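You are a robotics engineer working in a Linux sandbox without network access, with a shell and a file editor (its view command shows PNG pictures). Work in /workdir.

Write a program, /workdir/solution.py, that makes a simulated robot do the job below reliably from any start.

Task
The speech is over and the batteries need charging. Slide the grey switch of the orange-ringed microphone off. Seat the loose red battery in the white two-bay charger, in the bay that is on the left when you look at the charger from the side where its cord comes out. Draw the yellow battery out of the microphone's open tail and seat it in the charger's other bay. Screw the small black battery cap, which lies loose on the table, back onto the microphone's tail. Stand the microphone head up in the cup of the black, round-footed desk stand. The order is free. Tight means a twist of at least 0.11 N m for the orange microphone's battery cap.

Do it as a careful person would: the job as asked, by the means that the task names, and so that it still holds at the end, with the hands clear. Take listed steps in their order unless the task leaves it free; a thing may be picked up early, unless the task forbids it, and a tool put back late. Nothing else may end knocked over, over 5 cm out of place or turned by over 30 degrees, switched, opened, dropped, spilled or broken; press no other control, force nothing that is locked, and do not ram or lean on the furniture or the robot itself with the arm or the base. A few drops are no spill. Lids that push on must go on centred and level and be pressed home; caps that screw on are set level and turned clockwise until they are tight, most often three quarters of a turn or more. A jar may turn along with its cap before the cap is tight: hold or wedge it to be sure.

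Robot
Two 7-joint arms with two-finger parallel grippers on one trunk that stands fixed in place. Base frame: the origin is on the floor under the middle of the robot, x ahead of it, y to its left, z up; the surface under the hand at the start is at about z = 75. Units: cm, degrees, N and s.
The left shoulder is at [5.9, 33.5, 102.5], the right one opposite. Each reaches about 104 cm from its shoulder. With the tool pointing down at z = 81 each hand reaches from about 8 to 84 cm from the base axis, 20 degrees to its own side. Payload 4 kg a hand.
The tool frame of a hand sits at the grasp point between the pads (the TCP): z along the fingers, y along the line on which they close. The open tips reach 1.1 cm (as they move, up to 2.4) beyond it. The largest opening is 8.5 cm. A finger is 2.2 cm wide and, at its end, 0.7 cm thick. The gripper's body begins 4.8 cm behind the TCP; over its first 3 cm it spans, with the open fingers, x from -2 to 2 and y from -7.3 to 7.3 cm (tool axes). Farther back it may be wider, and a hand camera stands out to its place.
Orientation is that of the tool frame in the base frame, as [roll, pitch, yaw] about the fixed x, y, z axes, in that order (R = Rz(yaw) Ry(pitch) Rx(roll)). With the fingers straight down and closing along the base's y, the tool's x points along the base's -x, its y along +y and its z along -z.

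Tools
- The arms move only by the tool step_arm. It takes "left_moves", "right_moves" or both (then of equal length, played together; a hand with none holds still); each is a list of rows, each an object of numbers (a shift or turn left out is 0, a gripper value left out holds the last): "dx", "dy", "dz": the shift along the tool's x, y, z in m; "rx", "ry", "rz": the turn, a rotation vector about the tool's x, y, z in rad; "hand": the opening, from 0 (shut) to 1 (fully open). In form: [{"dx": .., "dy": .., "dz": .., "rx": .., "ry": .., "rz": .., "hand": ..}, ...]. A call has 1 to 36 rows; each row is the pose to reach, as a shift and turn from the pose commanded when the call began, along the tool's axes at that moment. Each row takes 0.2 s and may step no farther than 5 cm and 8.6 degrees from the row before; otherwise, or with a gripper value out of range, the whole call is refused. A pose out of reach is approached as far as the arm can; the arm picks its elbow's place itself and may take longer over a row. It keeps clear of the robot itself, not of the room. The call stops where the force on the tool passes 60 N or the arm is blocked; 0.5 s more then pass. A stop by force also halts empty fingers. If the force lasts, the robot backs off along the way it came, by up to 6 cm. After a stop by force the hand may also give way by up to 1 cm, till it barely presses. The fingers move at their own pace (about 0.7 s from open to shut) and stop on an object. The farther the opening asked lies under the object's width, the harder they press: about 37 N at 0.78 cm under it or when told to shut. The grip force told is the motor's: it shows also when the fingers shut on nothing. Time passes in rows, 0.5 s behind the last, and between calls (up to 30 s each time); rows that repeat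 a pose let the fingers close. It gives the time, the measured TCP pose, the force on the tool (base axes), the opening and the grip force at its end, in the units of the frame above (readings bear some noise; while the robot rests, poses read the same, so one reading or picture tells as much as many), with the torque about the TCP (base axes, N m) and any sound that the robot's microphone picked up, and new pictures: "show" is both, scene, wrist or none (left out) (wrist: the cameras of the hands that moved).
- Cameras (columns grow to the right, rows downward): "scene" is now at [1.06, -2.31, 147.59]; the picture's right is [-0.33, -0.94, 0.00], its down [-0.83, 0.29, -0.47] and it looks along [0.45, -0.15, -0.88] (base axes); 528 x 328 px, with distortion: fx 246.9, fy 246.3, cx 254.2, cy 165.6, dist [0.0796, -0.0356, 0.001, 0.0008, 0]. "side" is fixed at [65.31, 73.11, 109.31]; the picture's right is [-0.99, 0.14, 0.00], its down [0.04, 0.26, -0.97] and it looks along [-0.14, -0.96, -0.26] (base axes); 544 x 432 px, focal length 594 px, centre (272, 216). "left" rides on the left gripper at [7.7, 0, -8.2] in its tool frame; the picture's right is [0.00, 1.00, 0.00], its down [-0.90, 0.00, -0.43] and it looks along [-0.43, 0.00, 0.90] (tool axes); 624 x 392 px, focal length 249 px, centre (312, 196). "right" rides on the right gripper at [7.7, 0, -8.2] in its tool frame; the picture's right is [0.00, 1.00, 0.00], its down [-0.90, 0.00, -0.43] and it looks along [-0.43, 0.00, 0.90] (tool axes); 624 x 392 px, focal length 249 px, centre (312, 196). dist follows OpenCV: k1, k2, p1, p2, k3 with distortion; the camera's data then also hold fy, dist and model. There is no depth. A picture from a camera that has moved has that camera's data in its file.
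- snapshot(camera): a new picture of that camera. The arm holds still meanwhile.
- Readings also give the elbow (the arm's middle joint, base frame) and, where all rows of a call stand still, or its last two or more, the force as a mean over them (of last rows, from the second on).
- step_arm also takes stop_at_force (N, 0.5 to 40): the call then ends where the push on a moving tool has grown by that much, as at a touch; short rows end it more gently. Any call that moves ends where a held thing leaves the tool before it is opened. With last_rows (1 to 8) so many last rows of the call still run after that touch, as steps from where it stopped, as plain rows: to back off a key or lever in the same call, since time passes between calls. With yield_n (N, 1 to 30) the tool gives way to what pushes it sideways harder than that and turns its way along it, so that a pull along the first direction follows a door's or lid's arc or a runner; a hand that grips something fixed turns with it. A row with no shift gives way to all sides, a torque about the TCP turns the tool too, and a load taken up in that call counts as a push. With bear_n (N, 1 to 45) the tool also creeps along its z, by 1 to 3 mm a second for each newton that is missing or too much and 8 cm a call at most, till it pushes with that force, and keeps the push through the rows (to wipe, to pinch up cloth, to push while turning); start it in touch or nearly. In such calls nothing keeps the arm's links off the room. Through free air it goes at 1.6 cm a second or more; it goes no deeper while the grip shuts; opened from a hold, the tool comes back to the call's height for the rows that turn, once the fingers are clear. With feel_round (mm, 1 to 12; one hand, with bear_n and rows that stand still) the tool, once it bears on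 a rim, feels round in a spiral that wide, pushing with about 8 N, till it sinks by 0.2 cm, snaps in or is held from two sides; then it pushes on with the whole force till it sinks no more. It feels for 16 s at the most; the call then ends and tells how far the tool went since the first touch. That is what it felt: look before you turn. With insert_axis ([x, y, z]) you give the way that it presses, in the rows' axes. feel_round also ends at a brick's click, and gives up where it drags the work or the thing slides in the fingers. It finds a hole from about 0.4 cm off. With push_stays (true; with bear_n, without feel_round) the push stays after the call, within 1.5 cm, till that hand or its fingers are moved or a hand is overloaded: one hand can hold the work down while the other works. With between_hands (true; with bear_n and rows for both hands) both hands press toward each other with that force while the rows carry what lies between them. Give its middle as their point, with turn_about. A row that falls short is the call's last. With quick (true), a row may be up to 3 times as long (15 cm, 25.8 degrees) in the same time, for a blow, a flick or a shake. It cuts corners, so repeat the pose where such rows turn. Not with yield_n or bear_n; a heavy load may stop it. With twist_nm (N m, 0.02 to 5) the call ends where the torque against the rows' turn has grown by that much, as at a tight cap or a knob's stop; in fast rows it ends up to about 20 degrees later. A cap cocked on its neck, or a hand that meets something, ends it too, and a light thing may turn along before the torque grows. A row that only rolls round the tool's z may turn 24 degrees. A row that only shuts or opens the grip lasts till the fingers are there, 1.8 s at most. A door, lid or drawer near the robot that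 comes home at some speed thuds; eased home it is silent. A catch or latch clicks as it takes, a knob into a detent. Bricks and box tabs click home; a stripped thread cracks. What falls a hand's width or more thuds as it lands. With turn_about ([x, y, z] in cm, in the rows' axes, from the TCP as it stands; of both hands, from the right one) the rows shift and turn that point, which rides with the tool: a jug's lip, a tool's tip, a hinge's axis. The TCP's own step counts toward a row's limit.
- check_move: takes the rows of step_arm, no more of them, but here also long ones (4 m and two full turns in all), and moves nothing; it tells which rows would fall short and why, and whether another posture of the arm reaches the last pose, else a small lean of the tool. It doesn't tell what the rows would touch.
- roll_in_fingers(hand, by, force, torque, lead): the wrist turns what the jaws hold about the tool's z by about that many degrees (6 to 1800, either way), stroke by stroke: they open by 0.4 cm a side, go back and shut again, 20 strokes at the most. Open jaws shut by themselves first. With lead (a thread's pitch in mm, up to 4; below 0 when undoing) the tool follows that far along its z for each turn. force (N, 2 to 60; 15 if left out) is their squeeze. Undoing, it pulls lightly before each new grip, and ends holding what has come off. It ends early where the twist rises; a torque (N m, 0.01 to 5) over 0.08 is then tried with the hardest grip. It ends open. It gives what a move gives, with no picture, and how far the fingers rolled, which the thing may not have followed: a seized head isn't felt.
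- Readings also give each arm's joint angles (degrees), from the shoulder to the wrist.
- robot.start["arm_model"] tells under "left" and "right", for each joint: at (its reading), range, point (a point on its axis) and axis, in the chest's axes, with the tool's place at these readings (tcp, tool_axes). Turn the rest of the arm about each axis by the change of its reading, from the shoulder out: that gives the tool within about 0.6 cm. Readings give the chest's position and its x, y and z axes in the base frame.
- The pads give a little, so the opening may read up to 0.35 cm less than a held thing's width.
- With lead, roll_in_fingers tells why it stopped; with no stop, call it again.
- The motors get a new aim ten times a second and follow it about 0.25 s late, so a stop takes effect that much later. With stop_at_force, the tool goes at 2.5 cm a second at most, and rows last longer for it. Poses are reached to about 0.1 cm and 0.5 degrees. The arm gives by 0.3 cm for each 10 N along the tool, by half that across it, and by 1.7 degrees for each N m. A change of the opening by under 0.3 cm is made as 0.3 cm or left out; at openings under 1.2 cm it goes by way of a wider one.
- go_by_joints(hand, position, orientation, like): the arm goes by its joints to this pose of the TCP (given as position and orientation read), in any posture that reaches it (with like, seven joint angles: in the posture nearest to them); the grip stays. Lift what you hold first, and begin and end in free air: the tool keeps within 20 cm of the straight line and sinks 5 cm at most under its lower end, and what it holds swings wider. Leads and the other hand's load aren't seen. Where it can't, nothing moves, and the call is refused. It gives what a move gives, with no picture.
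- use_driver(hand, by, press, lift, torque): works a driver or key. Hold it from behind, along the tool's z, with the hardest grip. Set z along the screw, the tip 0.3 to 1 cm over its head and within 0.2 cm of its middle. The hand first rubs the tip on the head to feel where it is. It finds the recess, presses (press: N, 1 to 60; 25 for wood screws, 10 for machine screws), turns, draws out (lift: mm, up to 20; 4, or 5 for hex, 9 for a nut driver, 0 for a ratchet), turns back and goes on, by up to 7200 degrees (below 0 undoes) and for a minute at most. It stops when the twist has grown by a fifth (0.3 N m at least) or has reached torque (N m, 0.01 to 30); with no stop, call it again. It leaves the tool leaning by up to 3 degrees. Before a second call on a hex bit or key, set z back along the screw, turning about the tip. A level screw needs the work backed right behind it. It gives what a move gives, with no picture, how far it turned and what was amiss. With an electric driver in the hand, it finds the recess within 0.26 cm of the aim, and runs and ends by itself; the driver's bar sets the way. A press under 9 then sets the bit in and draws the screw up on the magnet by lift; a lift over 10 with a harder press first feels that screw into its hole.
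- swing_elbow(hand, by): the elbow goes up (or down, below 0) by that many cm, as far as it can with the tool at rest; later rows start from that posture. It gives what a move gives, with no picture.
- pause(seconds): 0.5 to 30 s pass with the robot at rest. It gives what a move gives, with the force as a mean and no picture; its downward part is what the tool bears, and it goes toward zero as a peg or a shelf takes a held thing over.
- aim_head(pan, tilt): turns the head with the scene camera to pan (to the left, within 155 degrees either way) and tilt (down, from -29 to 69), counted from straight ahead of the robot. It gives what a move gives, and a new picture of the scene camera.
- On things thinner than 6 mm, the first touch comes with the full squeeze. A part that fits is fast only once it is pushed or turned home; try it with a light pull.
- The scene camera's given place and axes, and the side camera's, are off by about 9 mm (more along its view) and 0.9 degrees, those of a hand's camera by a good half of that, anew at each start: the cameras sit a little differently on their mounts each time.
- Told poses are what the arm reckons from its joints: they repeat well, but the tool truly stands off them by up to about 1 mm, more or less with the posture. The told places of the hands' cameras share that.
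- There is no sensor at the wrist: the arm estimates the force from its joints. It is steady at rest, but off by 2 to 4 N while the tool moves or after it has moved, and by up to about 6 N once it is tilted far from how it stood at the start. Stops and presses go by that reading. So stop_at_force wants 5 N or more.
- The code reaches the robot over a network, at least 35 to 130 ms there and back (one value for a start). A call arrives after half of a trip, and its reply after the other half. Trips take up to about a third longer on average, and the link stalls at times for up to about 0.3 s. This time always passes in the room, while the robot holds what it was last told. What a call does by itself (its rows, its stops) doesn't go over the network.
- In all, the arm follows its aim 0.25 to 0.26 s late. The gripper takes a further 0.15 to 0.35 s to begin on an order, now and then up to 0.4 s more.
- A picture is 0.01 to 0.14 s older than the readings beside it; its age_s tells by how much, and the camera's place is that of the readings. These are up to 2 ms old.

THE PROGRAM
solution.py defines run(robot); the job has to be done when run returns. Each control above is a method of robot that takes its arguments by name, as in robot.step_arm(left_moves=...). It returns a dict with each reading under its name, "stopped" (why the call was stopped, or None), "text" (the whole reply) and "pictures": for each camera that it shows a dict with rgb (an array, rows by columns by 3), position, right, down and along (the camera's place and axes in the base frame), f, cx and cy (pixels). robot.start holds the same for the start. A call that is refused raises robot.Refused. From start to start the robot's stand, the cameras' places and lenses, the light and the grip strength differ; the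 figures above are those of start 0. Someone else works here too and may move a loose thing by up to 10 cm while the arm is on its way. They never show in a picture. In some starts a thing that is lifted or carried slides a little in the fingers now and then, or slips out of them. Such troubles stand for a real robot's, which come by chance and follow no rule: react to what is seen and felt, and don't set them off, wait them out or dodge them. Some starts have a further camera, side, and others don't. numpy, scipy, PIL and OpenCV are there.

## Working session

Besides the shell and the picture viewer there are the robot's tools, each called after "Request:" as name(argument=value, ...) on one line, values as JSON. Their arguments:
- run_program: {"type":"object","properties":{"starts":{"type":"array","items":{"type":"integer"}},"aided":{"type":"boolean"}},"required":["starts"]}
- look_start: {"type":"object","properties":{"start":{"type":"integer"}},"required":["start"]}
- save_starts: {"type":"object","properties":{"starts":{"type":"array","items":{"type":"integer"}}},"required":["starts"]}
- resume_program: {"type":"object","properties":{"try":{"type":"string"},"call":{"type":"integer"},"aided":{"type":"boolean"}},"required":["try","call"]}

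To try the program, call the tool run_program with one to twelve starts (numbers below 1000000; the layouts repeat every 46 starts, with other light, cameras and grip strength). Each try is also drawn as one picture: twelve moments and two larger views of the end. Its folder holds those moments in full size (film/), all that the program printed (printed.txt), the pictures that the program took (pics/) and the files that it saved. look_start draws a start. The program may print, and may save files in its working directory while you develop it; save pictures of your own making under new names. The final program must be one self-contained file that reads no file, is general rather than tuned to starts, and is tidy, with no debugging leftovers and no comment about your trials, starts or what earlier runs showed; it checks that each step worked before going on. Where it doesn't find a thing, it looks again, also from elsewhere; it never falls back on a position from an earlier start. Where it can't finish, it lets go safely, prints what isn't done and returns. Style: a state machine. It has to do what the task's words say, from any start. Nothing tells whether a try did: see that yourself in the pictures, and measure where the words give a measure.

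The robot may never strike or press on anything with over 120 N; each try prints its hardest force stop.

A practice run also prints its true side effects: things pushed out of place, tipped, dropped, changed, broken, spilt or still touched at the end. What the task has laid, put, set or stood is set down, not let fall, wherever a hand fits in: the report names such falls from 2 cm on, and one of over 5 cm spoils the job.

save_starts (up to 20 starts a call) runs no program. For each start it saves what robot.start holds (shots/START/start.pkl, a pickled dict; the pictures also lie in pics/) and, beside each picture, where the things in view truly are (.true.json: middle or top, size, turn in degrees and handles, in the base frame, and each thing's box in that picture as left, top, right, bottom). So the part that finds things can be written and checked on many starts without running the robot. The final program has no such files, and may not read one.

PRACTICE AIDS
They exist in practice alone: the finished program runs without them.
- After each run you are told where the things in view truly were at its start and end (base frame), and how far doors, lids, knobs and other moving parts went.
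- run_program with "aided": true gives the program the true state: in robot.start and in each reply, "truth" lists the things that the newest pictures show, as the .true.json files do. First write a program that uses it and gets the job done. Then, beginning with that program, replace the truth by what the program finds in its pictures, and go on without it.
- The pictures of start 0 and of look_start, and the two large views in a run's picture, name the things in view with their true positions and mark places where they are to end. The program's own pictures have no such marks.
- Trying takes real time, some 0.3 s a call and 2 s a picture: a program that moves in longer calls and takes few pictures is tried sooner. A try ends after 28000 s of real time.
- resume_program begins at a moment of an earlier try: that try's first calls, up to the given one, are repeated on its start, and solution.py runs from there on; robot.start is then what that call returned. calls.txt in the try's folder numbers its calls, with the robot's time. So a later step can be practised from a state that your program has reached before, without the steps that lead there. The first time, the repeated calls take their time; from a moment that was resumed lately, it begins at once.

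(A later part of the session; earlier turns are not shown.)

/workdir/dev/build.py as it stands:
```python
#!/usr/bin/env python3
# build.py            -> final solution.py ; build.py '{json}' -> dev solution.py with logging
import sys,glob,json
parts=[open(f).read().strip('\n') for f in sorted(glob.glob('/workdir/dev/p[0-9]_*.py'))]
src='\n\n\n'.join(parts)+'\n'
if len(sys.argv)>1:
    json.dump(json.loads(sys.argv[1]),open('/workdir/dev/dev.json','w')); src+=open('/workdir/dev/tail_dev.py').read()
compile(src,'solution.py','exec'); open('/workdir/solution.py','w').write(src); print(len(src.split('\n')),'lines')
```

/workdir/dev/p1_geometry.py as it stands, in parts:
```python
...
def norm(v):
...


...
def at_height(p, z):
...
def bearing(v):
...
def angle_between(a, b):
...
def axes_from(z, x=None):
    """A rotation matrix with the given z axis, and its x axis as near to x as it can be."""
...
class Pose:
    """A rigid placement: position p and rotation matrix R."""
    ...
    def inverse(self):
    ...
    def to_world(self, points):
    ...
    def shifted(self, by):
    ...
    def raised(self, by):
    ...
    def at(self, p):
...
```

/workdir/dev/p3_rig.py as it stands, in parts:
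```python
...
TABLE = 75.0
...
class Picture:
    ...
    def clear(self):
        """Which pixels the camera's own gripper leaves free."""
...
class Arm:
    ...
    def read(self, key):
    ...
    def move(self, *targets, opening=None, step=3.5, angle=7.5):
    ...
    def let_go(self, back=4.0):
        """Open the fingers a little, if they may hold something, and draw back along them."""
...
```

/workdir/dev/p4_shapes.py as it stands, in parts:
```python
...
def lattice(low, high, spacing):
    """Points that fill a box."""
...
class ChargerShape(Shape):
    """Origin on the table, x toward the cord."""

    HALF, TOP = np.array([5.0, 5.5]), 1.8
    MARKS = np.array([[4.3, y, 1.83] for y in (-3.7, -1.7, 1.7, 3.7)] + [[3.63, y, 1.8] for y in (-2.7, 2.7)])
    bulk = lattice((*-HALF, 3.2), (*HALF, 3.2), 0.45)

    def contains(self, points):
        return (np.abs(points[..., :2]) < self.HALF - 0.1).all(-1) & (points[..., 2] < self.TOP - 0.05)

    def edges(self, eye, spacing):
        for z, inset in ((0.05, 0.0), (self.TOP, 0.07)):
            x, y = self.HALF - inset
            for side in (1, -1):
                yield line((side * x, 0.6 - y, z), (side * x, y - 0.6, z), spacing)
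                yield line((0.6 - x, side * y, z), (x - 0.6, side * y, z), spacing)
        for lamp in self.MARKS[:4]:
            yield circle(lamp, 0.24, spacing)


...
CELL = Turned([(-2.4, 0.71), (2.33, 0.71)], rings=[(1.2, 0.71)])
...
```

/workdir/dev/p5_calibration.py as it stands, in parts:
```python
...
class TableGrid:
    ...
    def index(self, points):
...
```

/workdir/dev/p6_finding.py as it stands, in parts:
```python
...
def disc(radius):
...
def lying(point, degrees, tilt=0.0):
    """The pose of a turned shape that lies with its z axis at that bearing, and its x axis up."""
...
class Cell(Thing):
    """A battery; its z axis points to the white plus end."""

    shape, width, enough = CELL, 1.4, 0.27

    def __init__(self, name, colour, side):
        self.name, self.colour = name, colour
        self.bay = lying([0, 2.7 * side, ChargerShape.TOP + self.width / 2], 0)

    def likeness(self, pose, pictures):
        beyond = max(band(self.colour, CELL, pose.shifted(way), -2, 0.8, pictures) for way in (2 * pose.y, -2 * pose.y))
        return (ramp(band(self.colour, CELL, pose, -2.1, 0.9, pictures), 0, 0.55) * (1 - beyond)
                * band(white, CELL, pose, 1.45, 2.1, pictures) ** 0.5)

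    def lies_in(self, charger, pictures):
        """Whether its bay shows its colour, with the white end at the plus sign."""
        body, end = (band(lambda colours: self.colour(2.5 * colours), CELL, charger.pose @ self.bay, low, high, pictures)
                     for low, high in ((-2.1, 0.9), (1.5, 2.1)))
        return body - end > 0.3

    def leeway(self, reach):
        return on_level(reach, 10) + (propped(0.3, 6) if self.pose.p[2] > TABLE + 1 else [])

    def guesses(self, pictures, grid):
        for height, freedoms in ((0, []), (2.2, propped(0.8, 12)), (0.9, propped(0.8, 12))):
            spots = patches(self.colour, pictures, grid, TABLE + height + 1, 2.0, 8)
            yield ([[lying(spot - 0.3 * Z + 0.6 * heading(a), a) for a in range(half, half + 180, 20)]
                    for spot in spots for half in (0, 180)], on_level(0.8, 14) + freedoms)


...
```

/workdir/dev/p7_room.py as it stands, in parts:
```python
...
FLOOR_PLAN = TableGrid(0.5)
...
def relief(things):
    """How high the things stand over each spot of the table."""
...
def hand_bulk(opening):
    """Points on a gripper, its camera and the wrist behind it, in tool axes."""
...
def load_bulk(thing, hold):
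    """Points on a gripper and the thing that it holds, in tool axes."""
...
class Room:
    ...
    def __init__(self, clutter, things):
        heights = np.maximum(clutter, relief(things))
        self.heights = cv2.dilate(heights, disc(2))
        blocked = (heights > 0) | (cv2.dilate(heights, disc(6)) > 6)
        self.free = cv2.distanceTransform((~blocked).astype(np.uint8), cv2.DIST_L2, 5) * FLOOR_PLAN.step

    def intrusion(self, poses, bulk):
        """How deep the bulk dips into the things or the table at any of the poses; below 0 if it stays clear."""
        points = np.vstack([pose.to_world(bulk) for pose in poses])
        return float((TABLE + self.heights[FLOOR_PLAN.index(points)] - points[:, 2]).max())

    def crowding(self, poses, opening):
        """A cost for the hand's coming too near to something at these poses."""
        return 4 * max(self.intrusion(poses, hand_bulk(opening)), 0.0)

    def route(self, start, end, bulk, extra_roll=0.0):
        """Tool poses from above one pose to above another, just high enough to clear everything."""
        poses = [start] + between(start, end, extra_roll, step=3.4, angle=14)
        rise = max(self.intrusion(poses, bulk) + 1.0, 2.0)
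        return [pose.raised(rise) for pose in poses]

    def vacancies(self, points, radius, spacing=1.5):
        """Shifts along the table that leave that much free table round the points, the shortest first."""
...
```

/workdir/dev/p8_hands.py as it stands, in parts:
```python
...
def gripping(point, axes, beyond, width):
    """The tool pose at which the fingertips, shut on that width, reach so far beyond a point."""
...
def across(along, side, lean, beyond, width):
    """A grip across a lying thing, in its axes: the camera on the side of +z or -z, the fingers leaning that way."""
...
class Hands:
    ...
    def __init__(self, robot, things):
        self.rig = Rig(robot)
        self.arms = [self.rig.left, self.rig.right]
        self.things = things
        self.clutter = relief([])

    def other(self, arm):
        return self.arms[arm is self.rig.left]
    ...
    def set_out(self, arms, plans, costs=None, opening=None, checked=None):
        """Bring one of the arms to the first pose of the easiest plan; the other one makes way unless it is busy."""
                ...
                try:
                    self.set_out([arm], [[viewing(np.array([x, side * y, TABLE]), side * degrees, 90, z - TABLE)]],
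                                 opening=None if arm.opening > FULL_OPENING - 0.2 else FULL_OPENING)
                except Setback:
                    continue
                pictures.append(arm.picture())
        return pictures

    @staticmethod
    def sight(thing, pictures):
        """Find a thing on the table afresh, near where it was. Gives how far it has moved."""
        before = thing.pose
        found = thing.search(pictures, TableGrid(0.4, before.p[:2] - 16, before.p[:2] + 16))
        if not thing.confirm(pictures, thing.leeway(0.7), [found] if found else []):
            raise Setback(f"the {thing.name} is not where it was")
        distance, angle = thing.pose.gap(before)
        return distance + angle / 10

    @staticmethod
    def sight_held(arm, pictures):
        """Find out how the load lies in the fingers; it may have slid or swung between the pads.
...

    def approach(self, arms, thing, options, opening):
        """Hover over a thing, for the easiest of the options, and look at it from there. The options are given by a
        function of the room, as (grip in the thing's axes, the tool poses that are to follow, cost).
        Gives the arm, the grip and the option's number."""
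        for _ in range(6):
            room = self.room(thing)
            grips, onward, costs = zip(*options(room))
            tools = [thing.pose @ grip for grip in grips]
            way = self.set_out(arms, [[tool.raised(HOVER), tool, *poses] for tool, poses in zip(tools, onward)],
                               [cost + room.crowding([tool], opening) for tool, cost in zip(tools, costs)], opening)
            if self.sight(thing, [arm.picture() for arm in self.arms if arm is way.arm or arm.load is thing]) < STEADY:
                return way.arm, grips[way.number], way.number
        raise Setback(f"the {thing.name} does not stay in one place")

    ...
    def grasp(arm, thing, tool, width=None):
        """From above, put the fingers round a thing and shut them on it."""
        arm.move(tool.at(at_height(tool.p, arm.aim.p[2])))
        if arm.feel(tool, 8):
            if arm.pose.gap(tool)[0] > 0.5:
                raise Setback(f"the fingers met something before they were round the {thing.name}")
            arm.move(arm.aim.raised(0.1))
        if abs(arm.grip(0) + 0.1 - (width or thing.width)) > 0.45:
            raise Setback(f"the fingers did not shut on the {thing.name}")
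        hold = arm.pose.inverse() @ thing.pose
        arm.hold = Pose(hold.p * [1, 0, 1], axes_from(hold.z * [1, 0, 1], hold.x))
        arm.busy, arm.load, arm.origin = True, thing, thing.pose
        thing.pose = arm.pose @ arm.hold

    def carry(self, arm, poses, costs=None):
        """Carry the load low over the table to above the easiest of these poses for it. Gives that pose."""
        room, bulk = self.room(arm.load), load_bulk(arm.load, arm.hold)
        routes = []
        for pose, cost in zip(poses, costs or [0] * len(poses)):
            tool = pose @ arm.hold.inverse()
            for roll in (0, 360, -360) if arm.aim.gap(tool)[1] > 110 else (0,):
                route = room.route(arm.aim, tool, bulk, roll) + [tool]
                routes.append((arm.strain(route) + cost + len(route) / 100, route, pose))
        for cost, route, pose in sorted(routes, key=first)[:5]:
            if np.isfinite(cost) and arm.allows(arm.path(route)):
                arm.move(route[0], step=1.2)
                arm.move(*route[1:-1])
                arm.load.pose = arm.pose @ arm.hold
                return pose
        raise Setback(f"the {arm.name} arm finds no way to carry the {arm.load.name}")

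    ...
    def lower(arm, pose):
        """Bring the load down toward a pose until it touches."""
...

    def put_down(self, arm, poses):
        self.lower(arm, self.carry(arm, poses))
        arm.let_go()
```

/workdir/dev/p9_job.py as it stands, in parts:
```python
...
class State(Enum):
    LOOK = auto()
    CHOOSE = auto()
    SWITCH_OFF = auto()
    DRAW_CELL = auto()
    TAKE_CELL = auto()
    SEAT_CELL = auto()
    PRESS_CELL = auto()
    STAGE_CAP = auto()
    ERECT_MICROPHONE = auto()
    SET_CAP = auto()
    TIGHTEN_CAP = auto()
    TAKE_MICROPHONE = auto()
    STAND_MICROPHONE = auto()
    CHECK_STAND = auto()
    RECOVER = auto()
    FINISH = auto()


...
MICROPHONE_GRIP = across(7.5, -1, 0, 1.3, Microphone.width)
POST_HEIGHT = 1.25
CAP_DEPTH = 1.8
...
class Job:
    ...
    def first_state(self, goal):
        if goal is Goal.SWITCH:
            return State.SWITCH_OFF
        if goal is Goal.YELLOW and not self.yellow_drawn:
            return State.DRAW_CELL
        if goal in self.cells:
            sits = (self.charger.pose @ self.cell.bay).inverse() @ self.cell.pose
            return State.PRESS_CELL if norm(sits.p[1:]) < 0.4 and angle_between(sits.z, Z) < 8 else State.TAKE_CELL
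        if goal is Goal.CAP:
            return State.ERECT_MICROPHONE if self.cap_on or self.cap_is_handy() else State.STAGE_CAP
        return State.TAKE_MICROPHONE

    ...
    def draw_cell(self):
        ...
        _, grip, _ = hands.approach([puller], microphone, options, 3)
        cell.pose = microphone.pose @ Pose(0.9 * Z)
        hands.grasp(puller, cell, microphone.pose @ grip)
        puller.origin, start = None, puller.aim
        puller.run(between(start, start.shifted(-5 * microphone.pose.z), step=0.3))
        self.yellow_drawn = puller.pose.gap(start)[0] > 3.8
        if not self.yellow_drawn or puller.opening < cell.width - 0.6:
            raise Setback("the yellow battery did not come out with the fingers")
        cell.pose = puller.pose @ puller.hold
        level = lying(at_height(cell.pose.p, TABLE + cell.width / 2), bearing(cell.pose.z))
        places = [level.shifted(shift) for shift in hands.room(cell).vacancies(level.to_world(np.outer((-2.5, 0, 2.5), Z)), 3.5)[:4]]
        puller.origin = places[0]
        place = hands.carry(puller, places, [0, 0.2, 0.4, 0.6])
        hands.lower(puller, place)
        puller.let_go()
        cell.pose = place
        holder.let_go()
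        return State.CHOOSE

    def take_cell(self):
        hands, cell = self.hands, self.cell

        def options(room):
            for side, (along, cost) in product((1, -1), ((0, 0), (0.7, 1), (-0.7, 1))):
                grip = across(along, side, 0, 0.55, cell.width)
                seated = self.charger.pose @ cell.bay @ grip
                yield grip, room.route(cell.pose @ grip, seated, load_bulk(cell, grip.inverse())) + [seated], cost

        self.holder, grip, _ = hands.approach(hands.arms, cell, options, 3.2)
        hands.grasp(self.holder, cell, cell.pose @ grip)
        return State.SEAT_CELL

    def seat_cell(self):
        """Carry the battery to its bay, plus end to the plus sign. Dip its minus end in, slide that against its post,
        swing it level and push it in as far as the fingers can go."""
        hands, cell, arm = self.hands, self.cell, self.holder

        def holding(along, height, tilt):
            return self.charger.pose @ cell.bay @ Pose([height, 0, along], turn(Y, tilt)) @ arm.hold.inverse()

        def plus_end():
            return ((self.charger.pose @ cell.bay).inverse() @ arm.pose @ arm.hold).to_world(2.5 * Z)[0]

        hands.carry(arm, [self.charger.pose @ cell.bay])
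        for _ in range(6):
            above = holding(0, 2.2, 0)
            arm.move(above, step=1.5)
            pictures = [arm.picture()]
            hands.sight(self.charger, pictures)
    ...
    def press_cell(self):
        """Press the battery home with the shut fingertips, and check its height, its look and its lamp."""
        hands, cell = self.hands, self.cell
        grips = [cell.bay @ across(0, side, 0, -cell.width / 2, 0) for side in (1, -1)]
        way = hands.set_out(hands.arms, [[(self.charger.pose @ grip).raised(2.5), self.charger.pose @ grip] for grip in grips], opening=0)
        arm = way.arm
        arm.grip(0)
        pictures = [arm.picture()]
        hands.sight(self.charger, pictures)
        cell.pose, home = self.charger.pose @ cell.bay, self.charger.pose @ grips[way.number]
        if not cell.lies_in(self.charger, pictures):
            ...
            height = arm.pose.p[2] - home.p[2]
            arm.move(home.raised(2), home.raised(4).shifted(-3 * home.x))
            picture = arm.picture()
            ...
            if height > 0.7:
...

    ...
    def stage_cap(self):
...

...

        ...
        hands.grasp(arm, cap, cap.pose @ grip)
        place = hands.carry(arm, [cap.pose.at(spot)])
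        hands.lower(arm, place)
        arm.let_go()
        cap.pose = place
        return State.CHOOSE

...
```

```bash
cd /workdir/dev; ./lg 031_start11 take_cell 170 48; K=$(grep 'confirm.*red' ../runs/031_start11/log.txt | sed 's/.*pics \[//; s/\].*//' | head -4 | tr '\n' ' '); ./show.py 031_start11 2 1.1 $K
```

```text
=== take_cell (call 51, cpu 12)
#52 t=112 step L [64.96, -11.12, 96.92] [-180, -40, -90] F=[0.1, -0.3, 0.7] w=4.64 
#55 t=116 step L [60.45, 2.44, 82.62] [180, 0, -81] F=[0.7, 0.1, 0.0] w=3.24 
   way left no 0/6 cost 0.59 cpu 0.3
   TRUTH rgeable cell [58.1, 6.5, 75.7] -167.0 90
   TRUTH rgeable cell [65.5, -11.9, 76.4] -172.0 87
   TRUTH d microphone [65.7, -21.3, 77.1] -171.0 93
   confirm(True,[3.72 3.01]) red battery pics [56] score 0.46 p=[58.66  5.66 75.7 ] z=[ 0.21 -0.98  0.  ] x=[0. 0. 1.]
   MOVED red battery 4.0
#58 t=118 step L [58.48, 5.67, 82.54] [-180, 0, -78] F=[0.3, 0.0, -0.8] w=3.24 
   way left no 0/6 cost -0.18 cpu 0.3
   TRUTH rgeable cell [54.6, 9.1, 75.7] 13.0 90
   confirm(False,[0.23 1.55]) red battery pics [59] score 0.00 p=[58.45  5.75 75.7 ] z=[ 0.24 -0.97  0.  ] x=[0. 0. 1.]
!!! SETBACK the red battery is not where it was
=== recover (call 59, cpu 13)
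#60 t=119 step L [58.5, 5.67, 82.56] [180, 0, -78] F=[0.1, 0.2, -0.7] w=4.43 
#61 t=121 step L [58.51, 5.61, 86.55] [-180, 0, -78] F=[0.5, 0.1, 0.5] w=4.43 
=== look (call 61, cpu 13)
#62 t=122 step L [58.54, 5.71, 96.93] [-180, 0, -78] F=[-0.4, 0.4, -0.5] w=4.43 
#65 t=126 step L [49.04, 13.22, 97.24] [180, -26, -110] F=[0.0, -0.5, 1.2] w=8.48 
#69 t=133 step L [51.4, 8.37, 95.26] [-180, -25, -45] F=[-0.2, -0.5, 1.0] w=8.48 
#75 t=141 step L [53.69, 13.32, 92.23] [180, -26, 50] F=[-0.2, -0.6, 0.1] w=8.48 
#80 t=155 step R [49.29, -13.18, 97.42] [180, -25, 110] F=[1.1, -0.1, -1.1] w=8.53 
#84 t=162 step R [51.72, -8.37, 95.39] [-180, -26, 45] F=[0.7, 0.8, 0.1] w=8.53 
#90 t=169 step R [53.89, -13.35, 92.38] [180, -26, -50] F=[-1.1, 0.8, 1.0] w=8.53 
   search charger pics 8 score 0.28 p=[48.14  3.97 75.  ] z=[0. 0. 1.] x=[ 1. -0.  0.]
   search desk stand pics 8 score 0.48 p=[82.1   9.93 75.  ] z=[0. 0. 1.] x=[1. 0. 0.]
   search microphone pics 8 score 0.29 p=[ 65.48 -10.98  76.56] z=[ 0.03 -1.    0.05] x=[-0.    0.05  1.  ]
   search red battery pics 8 score 0.37 p=[54.76  9.08 75.7 ] z=[ 0.21 -0.98  0.  ] x=[0. 0. 1.]
   search battery cap pics 8 score 0.54 p=[75.09 -7.05 76.8 ] z=[ 0.  0. -1.] x=[1. 0. 0.]
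=== choose (call 91, cpu 20)
=== take_cell (call 91, cpu 20)
#95 t=189 step L [54.62, 9.09, 82.52] [-180, 0, -78] F=[-0.5, -0.3, -0.5] w=3.21 
   way left no 0/6 cost 12.92 cpu 0.3
   confirm(True,[0.05 0.21]) red battery pics [96] score 0.44 p=[54.71  9.11 75.7 ] z=[ 0.21 -0.98  0.  ] x=[0. 0. 1.]
#97 t=190 step L [54.62, 9.09, 82.53] [-180, 0, -78] F=[-0.5, -0.2, -0.4] w=3.21 
#98 t=194 step stop=8 L [54.57, 9.07, 79.1] [180, 0, -78] F=[-1.2, 0.5, 1.6] w=3.21 TOUCH
!!! SETBACK the fingers met something before they were round the red battery
=== recover (call 98, cpu 20)
#99 t=195 step L [54.57, 9.07, 79.1] [-180, 0, -78] F=[-1.1, 0.5, 0.4] w=4.4 
#100 t=196 step L [54.6, 9.07, 83.12] [-180, 0, -78] F=[-0.3, -0.1, -0.5] w=4.4 
=== look (call 100, cpu 20)
#101 t=198 step L [54.64, 9.11, 96.86] [-180, 0, -78] F=[0.2, -0.4, 0.4] w=4.4 
#104 t=204 step L [49.0, 13.21, 97.26] [180, -26, -110] F=[0.8, 0.6, -0.8] w=8.53 
#108 t=211 step L [51.47, 8.34, 95.22] [180, -26, -45] F=[-0.1, 0.4, 0.7] w=8.53 
#114 t=219 step L [53.69, 13.38, 92.2] [-180, -26, 50] F=[0.6, -0.6, -0.1] w=8.53 
#121 t=238 step R [51.66, -8.43, 95.39] [180, -25, 45] F=[0.2, 0.9, -1.1] w=8.53 
#127 t=245 step R [53.94, -13.4, 92.33] [180, -26, -50] F=[0.0, 2.4, 1.0] w=8.53 
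```

View /workdir/out/a.png

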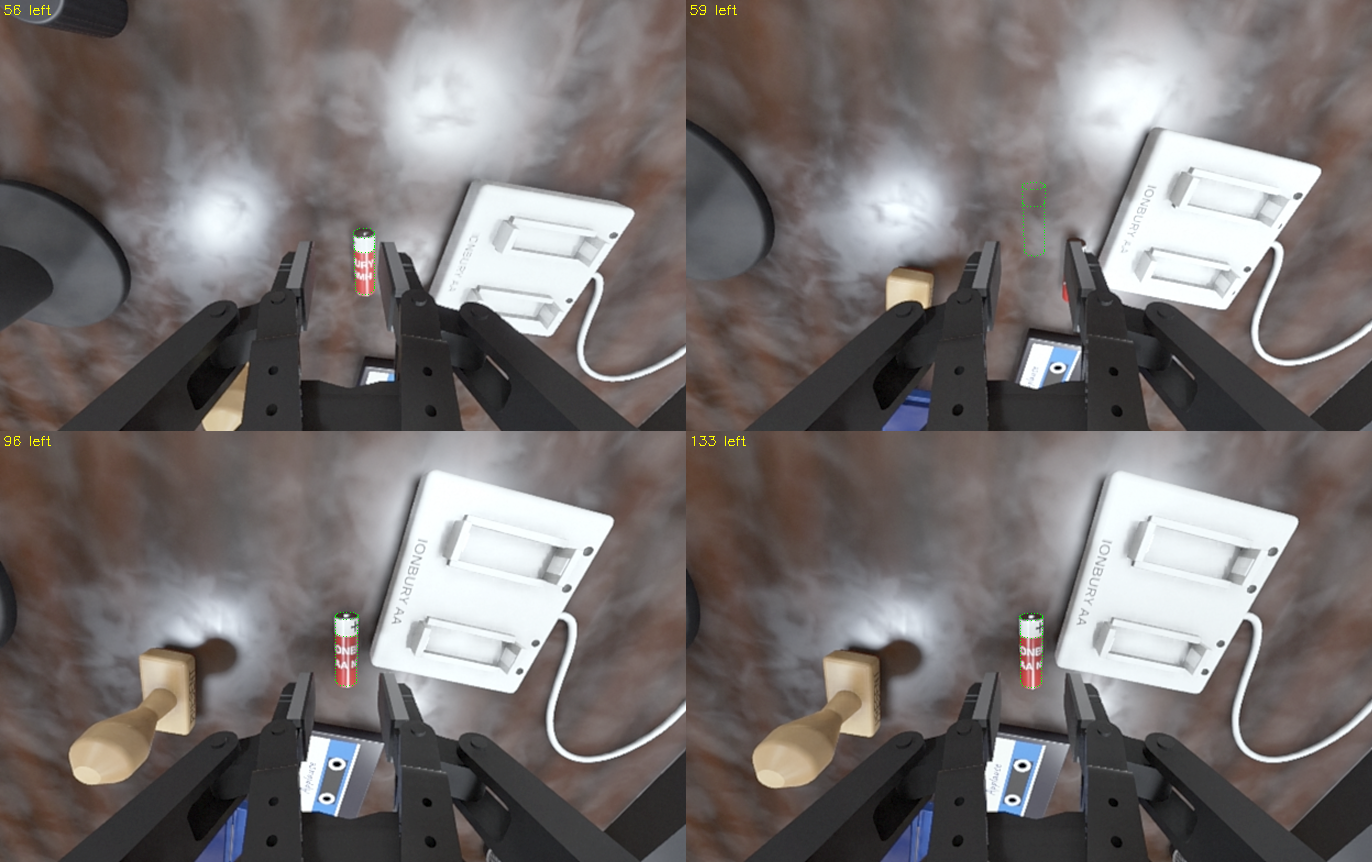

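```bash
cd /workdir/dev; grep -l MOVED ../runs/0[23]*/log.txt | tr '\n' ' '; grep -B9 'SETBACK' ../runs/031_start19/log.txt | sed 's/ q=\[.*\]//' | cut -c1-170; K=$(grep -B2 SETBACK ../runs/031_start19/log.txt | grep confirm | sed 's/.*pics \[//; s/\].*//' ); ./show.py 031_start19 1 2 $K:150,80,500,330
```

```text
../runs/026_start5/log.txt ../runs/026_start8/log.txt ../runs/026_start9/log.txt ../runs/031_start11/log.txt #132 t=253 step L [48.55, 6.31, 81.23] [180, -1, 179] F=[-1.3, -0.7, -0.1] w=2.59 
=== press_cell (call 132, cpu 16)
#134 t=255 step L [48.14, 6.37, 83.15] [-180, 0, 179] F=[-1.7, -0.5, 0.5] w=0.0 
   way left no 0/2 cost -0.25 cpu 0.0
#135 t=256 step L [48.14, 6.38, 83.13] [-180, 0, 179] F=[-1.8, -0.5, 0.5] w=0.0 
   TRUTH rgeable cell [48.5, 11.5, 77.5] 91.0 90
   TRUTH rgeable cell [48.5, 6.2, 77.9] 91.0 89
   TRUTH cell charger [48.4, 9.0, 76.5] 90.0 0
   confirm(True,[0.18 1.28]) charger pics [136] score 0.28 p=[48.32  8.96 75.  ] z=[0. 0. 1.] x=[-1.   -0.01  0.  ]
!!! SETBACK the yellow battery is not in its bay
```

View /workdir/out/a.png

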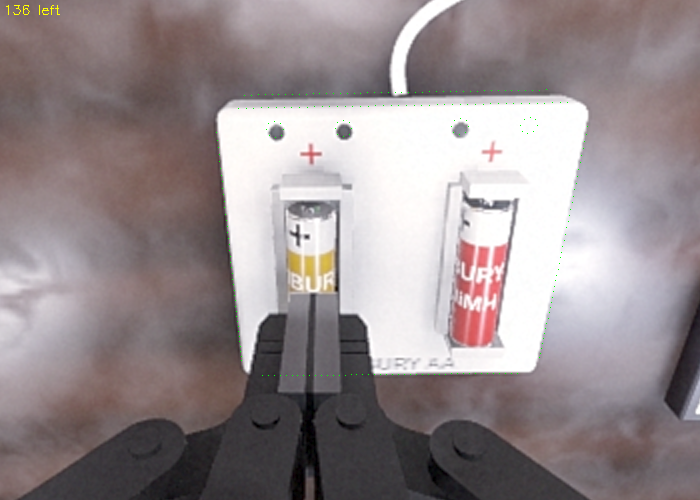

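```bash
cd /workdir/dev; cat > ed.py <<'E'
def sub(f,a,b):
    import glob
    f=glob.glob('/workdir/dev/'+f+'*.py')[0]
    s=open(f).read(); assert s.count(a)==1,(f,a,s.count(a)); open(f,'w').write(s.replace(a,b))
E
cp p9_job.py /tmp/p9_031.py; python3 - <<'E'
from ed import sub
sub('p4','''    bulk = lattice((*-HALF, 3.2), (*HALF, 3.2), 0.45)
''','''    bulk = np.vstack([lattice((*-HALF, TOP), (*HALF, TOP), 0.45)]
                     + [lattice((x0, y - 1.1, z), (x1, y + 1.1, z), 0.45) for y in (-2.7, 2.7)
                        for x0, x1, z in ((-3.1, -2.6, 3.05), (-2.6, 2.6, 2.35), (2.6, 3.1, 3.05))])
''')
sub('p7','''        self.heights = cv2.dilate(heights, disc(2))
''','''        self.heights = [cv2.dilate(heights, disc(margin)) for margin in range(3)]
''')
sub('p7','''    def intrusion(self, poses, bulk):
        """How deep the bulk dips into the things or the table at any of the poses; below 0 if it stays clear."""
        points = np.vstack([pose.to_world(bulk) for pose in poses])
        return float((TABLE + self.heights[FLOOR_PLAN.index(points)] - points[:, 2]).max())

    def crowding(self, poses, opening):
        """A cost for the hand's coming too near to something at these poses."""
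        return 4 * max(self.intrusion(poses, hand_bulk(opening)), 0.0)
''','''    def intrusions(self, poses, bulk):
        """How deep the bulk dips into the things or the table at any of the poses, for ever wider margins round
        the things; below 0 if it stays clear."""
        points = np.vstack([pose.to_world(bulk) for pose in poses])
        spots = FLOOR_PLAN.index(points)
        return np.array([(TABLE + heights[spots] - points[:, 2]).max() for heights in self.heights])

    def crowding(self, poses, opening):
        """A cost for the hand's coming too near to something at these poses."""
        return float(np.maximum(self.intrusions(poses, hand_bulk(opening)), 0) @ [3, 1.5, 1])
''')
sub('p7','max(self.intrusion(poses, bulk) + 1.0, 2.0)','max(self.intrusions(poses, bulk)[-1] + 1.0, 2.0)')
sub('p8','''        self.clutter = relief([])
''','''        self.clutter = relief([])
        self.misses = []
''')
sub('p8','''    def approach(self, arms''','''    def hindrance(self, room, tool, opening):
        """A cost for gripping at a tool pose: the hand is crowded there, or a like grip has missed before."""
        alike = [norm(tool.p - miss.p) < 1 and abs(tool.y @ miss.y) > 0.96 for miss in self.misses]
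        return room.crowding([tool], opening) + 4 * sum(alike)

    def least_hindrance(self, thing, grips, opening):
        room = self.room(thing)
        return min(self.hindrance(room, thing.pose @ grip, opening) for grip in grips)

    def approach(self, arms''')
sub('p8','''[cost + room.crowding([tool], opening) for tool, cost in zip(tools, costs)], opening)''','''[cost + self.hindrance(room, tool, opening) for tool, cost in zip(tools, costs)], opening)''')
sub('p8','''    @staticmethod
    def grasp(arm, thing, tool, width=None):
        """From above, put the fingers round a thing and shut them on it."""
        arm.move(tool.at(at_height(tool.p, arm.aim.p[2])))
''','''    def grasp(self, arm, thing, tool, width=None):
        """From above, put the fingers round a thing and shut them on it. That squares it between the pads."""
        arm.move(tool.at(at_height(tool.p, arm.aim.p[2])))
        self.misses.append(tool)
''')
sub('p8','''        hold = arm.pose.inverse() @ thing.pose
        arm.hold = Pose(hold.p * [1, 0, 1], axes_from(hold.z * [1, 0, 1], hold.x))
''','''        self.misses.pop()
        hold = arm.pose.inverse() @ thing.pose
        arm.hold = Pose(hold.p * (X + Z), axes_from(hold.z * (Y if abs(hold.z[1]) > 0.7 else X + Z), hold.x))
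''')
sub('p6','shape, width, enough = CELL, 1.4, 0.27','shape, width, length, enough = CELL, 1.4, 4.9, 0.27')
sub('p9','    TAKE_CELL = auto()\n','    FREE_CELL = auto()\n    TAKE_CELL = auto()\n')
sub('p9','''POST_HEIGHT =''','''CELL_GRIPS = [across(along, side, 0, 0.55, Cell.width) for along in (0, 0.7, -0.7) for side in (1, -1)]
POST_HEIGHT =''')
sub('p9','''            return State.PRESS_CELL if norm(sits.p[1:]) < 0.4 and angle_between(sits.z, Z) < 8 else State.TAKE_CELL
''','''            if norm(sits.p[1:]) < 0.4 and angle_between(sits.z, Z) < 8:
                return State.PRESS_CELL
            crowded = self.hands.least_hindrance(self.cell, CELL_GRIPS, Cell.width + 1) > 3.5
            return State.FREE_CELL if crowded else State.TAKE_CELL
''')
s=open('p9_job.py').read()
a=s.index('        cell.pose = puller.pose @ puller.hold\n'); b=s.index('    def seat_cell')
s=s[:a]+'''        cell.pose = puller.pose @ puller.hold
        self.lay_aside(puller)
        holder.let_go()
        return State.CHOOSE

    def lay_aside(self, arm):
        """Lay the battery that the arm holds on the nearest free piece of table."""
        hands, cell = self.hands, arm.load
        level = lying(at_height(cell.pose.p, TABLE + cell.width / 2), bearing(cell.pose.z))
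        shifts = hands.room(cell).vacancies(level.to_world(np.outer((-2.5, 0, 2.5), Z)), 3.5)
        places = [level.shifted(shift) for shift in shifts[:4]]
        arm.origin = places[0]
        hands.put_down(arm, places)

    def free_cell(self):
        """Move a battery that lies too near to something, by one of its ends or by both."""
        hands, cell = self.hands, self.cell
        grips = {cell.width: [across(along, side, 0, 0.55, cell.width) for along in (2, -2, 0) for side in (1, -1)],
                 cell.length: [gripping(aside * Y, axes_from(-X, side * Y), 0.55, cell.length)
                               for aside in (0, 0.55, -0.55) for side in (1, -1)]}
        width = min(grips, key=lambda width: hands.least_hindrance(cell, grips[width], width + 1))
        arm, grip, _ = hands.approach(hands.arms, cell, lambda room: [(grip, [], 0) for grip in grips[width]], width + 1)
        hands.grasp(arm, cell, cell.pose @ grip, width)
        self.lay_aside(arm)
        return State.TAKE_CELL

    def take_cell(self):
        hands, cell = self.hands, self.cell

        def options(room):
            for grip in CELL_GRIPS:
                seated = self.charger.pose @ cell.bay @ grip
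                route = room.route(cell.pose @ grip, seated, load_bulk(cell, grip.inverse()))
                yield grip, route + [seated], 1.5 * abs(grip.p[2])

        self.holder, grip, _ = hands.approach(hands.arms, cell, options, cell.width + 1)
        hands.grasp(self.holder, cell, cell.pose @ grip)
        return State.SEAT_CELL

'''+s[b:]
open('p9_job.py','w').write(s)
sub('p8','''    def put_down(self, arm, poses):
        self.lower(arm, self.carry(arm, poses))
        arm.let_go()''','''    def put_down(self, arm, poses):
        """Set the load down in one of the poses, the earlier ones preferred, and let go."""
        thing, pose = arm.load, self.carry(arm, poses, 0.2 * np.arange(len(poses)))
        self.lower(arm, pose)
        arm.let_go()
        thing.pose = pose''')
sub('p8','def carry(self, arm, poses, costs=None):','def carry(self, arm, poses, costs=(0,)):')
sub('p8','zip(poses, costs or [0] * len(poses)):','zip(poses, costs):')
sub('p9','''        place = hands.carry(arm, [cap.pose.at(spot)])
        hands.lower(arm, place)
        arm.let_go()
        cap.pose = place
''','''        hands.put_down(arm, [cap.pose.at(spot)])
''')
sub('p9','''        way = hands.set_out(hands.arms, [[(self.charger.pose @ grip).raised(2.5), self.charger.pose @ grip] for grip in grips], opening=0)
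        arm = way.arm
''','''        lookout = Pose([-3, 0, -4])
        plans = [[self.charger.pose @ grip @ lookout, self.charger.pose @ grip] for grip in grips]
        way = hands.set_out(hands.arms, plans, opening=0)
        arm = way.arm
''')
sub('p9','arm.move(home.raised(2), home.raised(4).shifted(-3 * home.x))','arm.move(home.raised(2), home @ lookout)')
E
grep -n "intrusion\b" p*.py; ./build.py '{"setbacks":3,"truth":["cell","battery cap","orange-ringed","desk stand"]}'
```

```text
1993 lines
```

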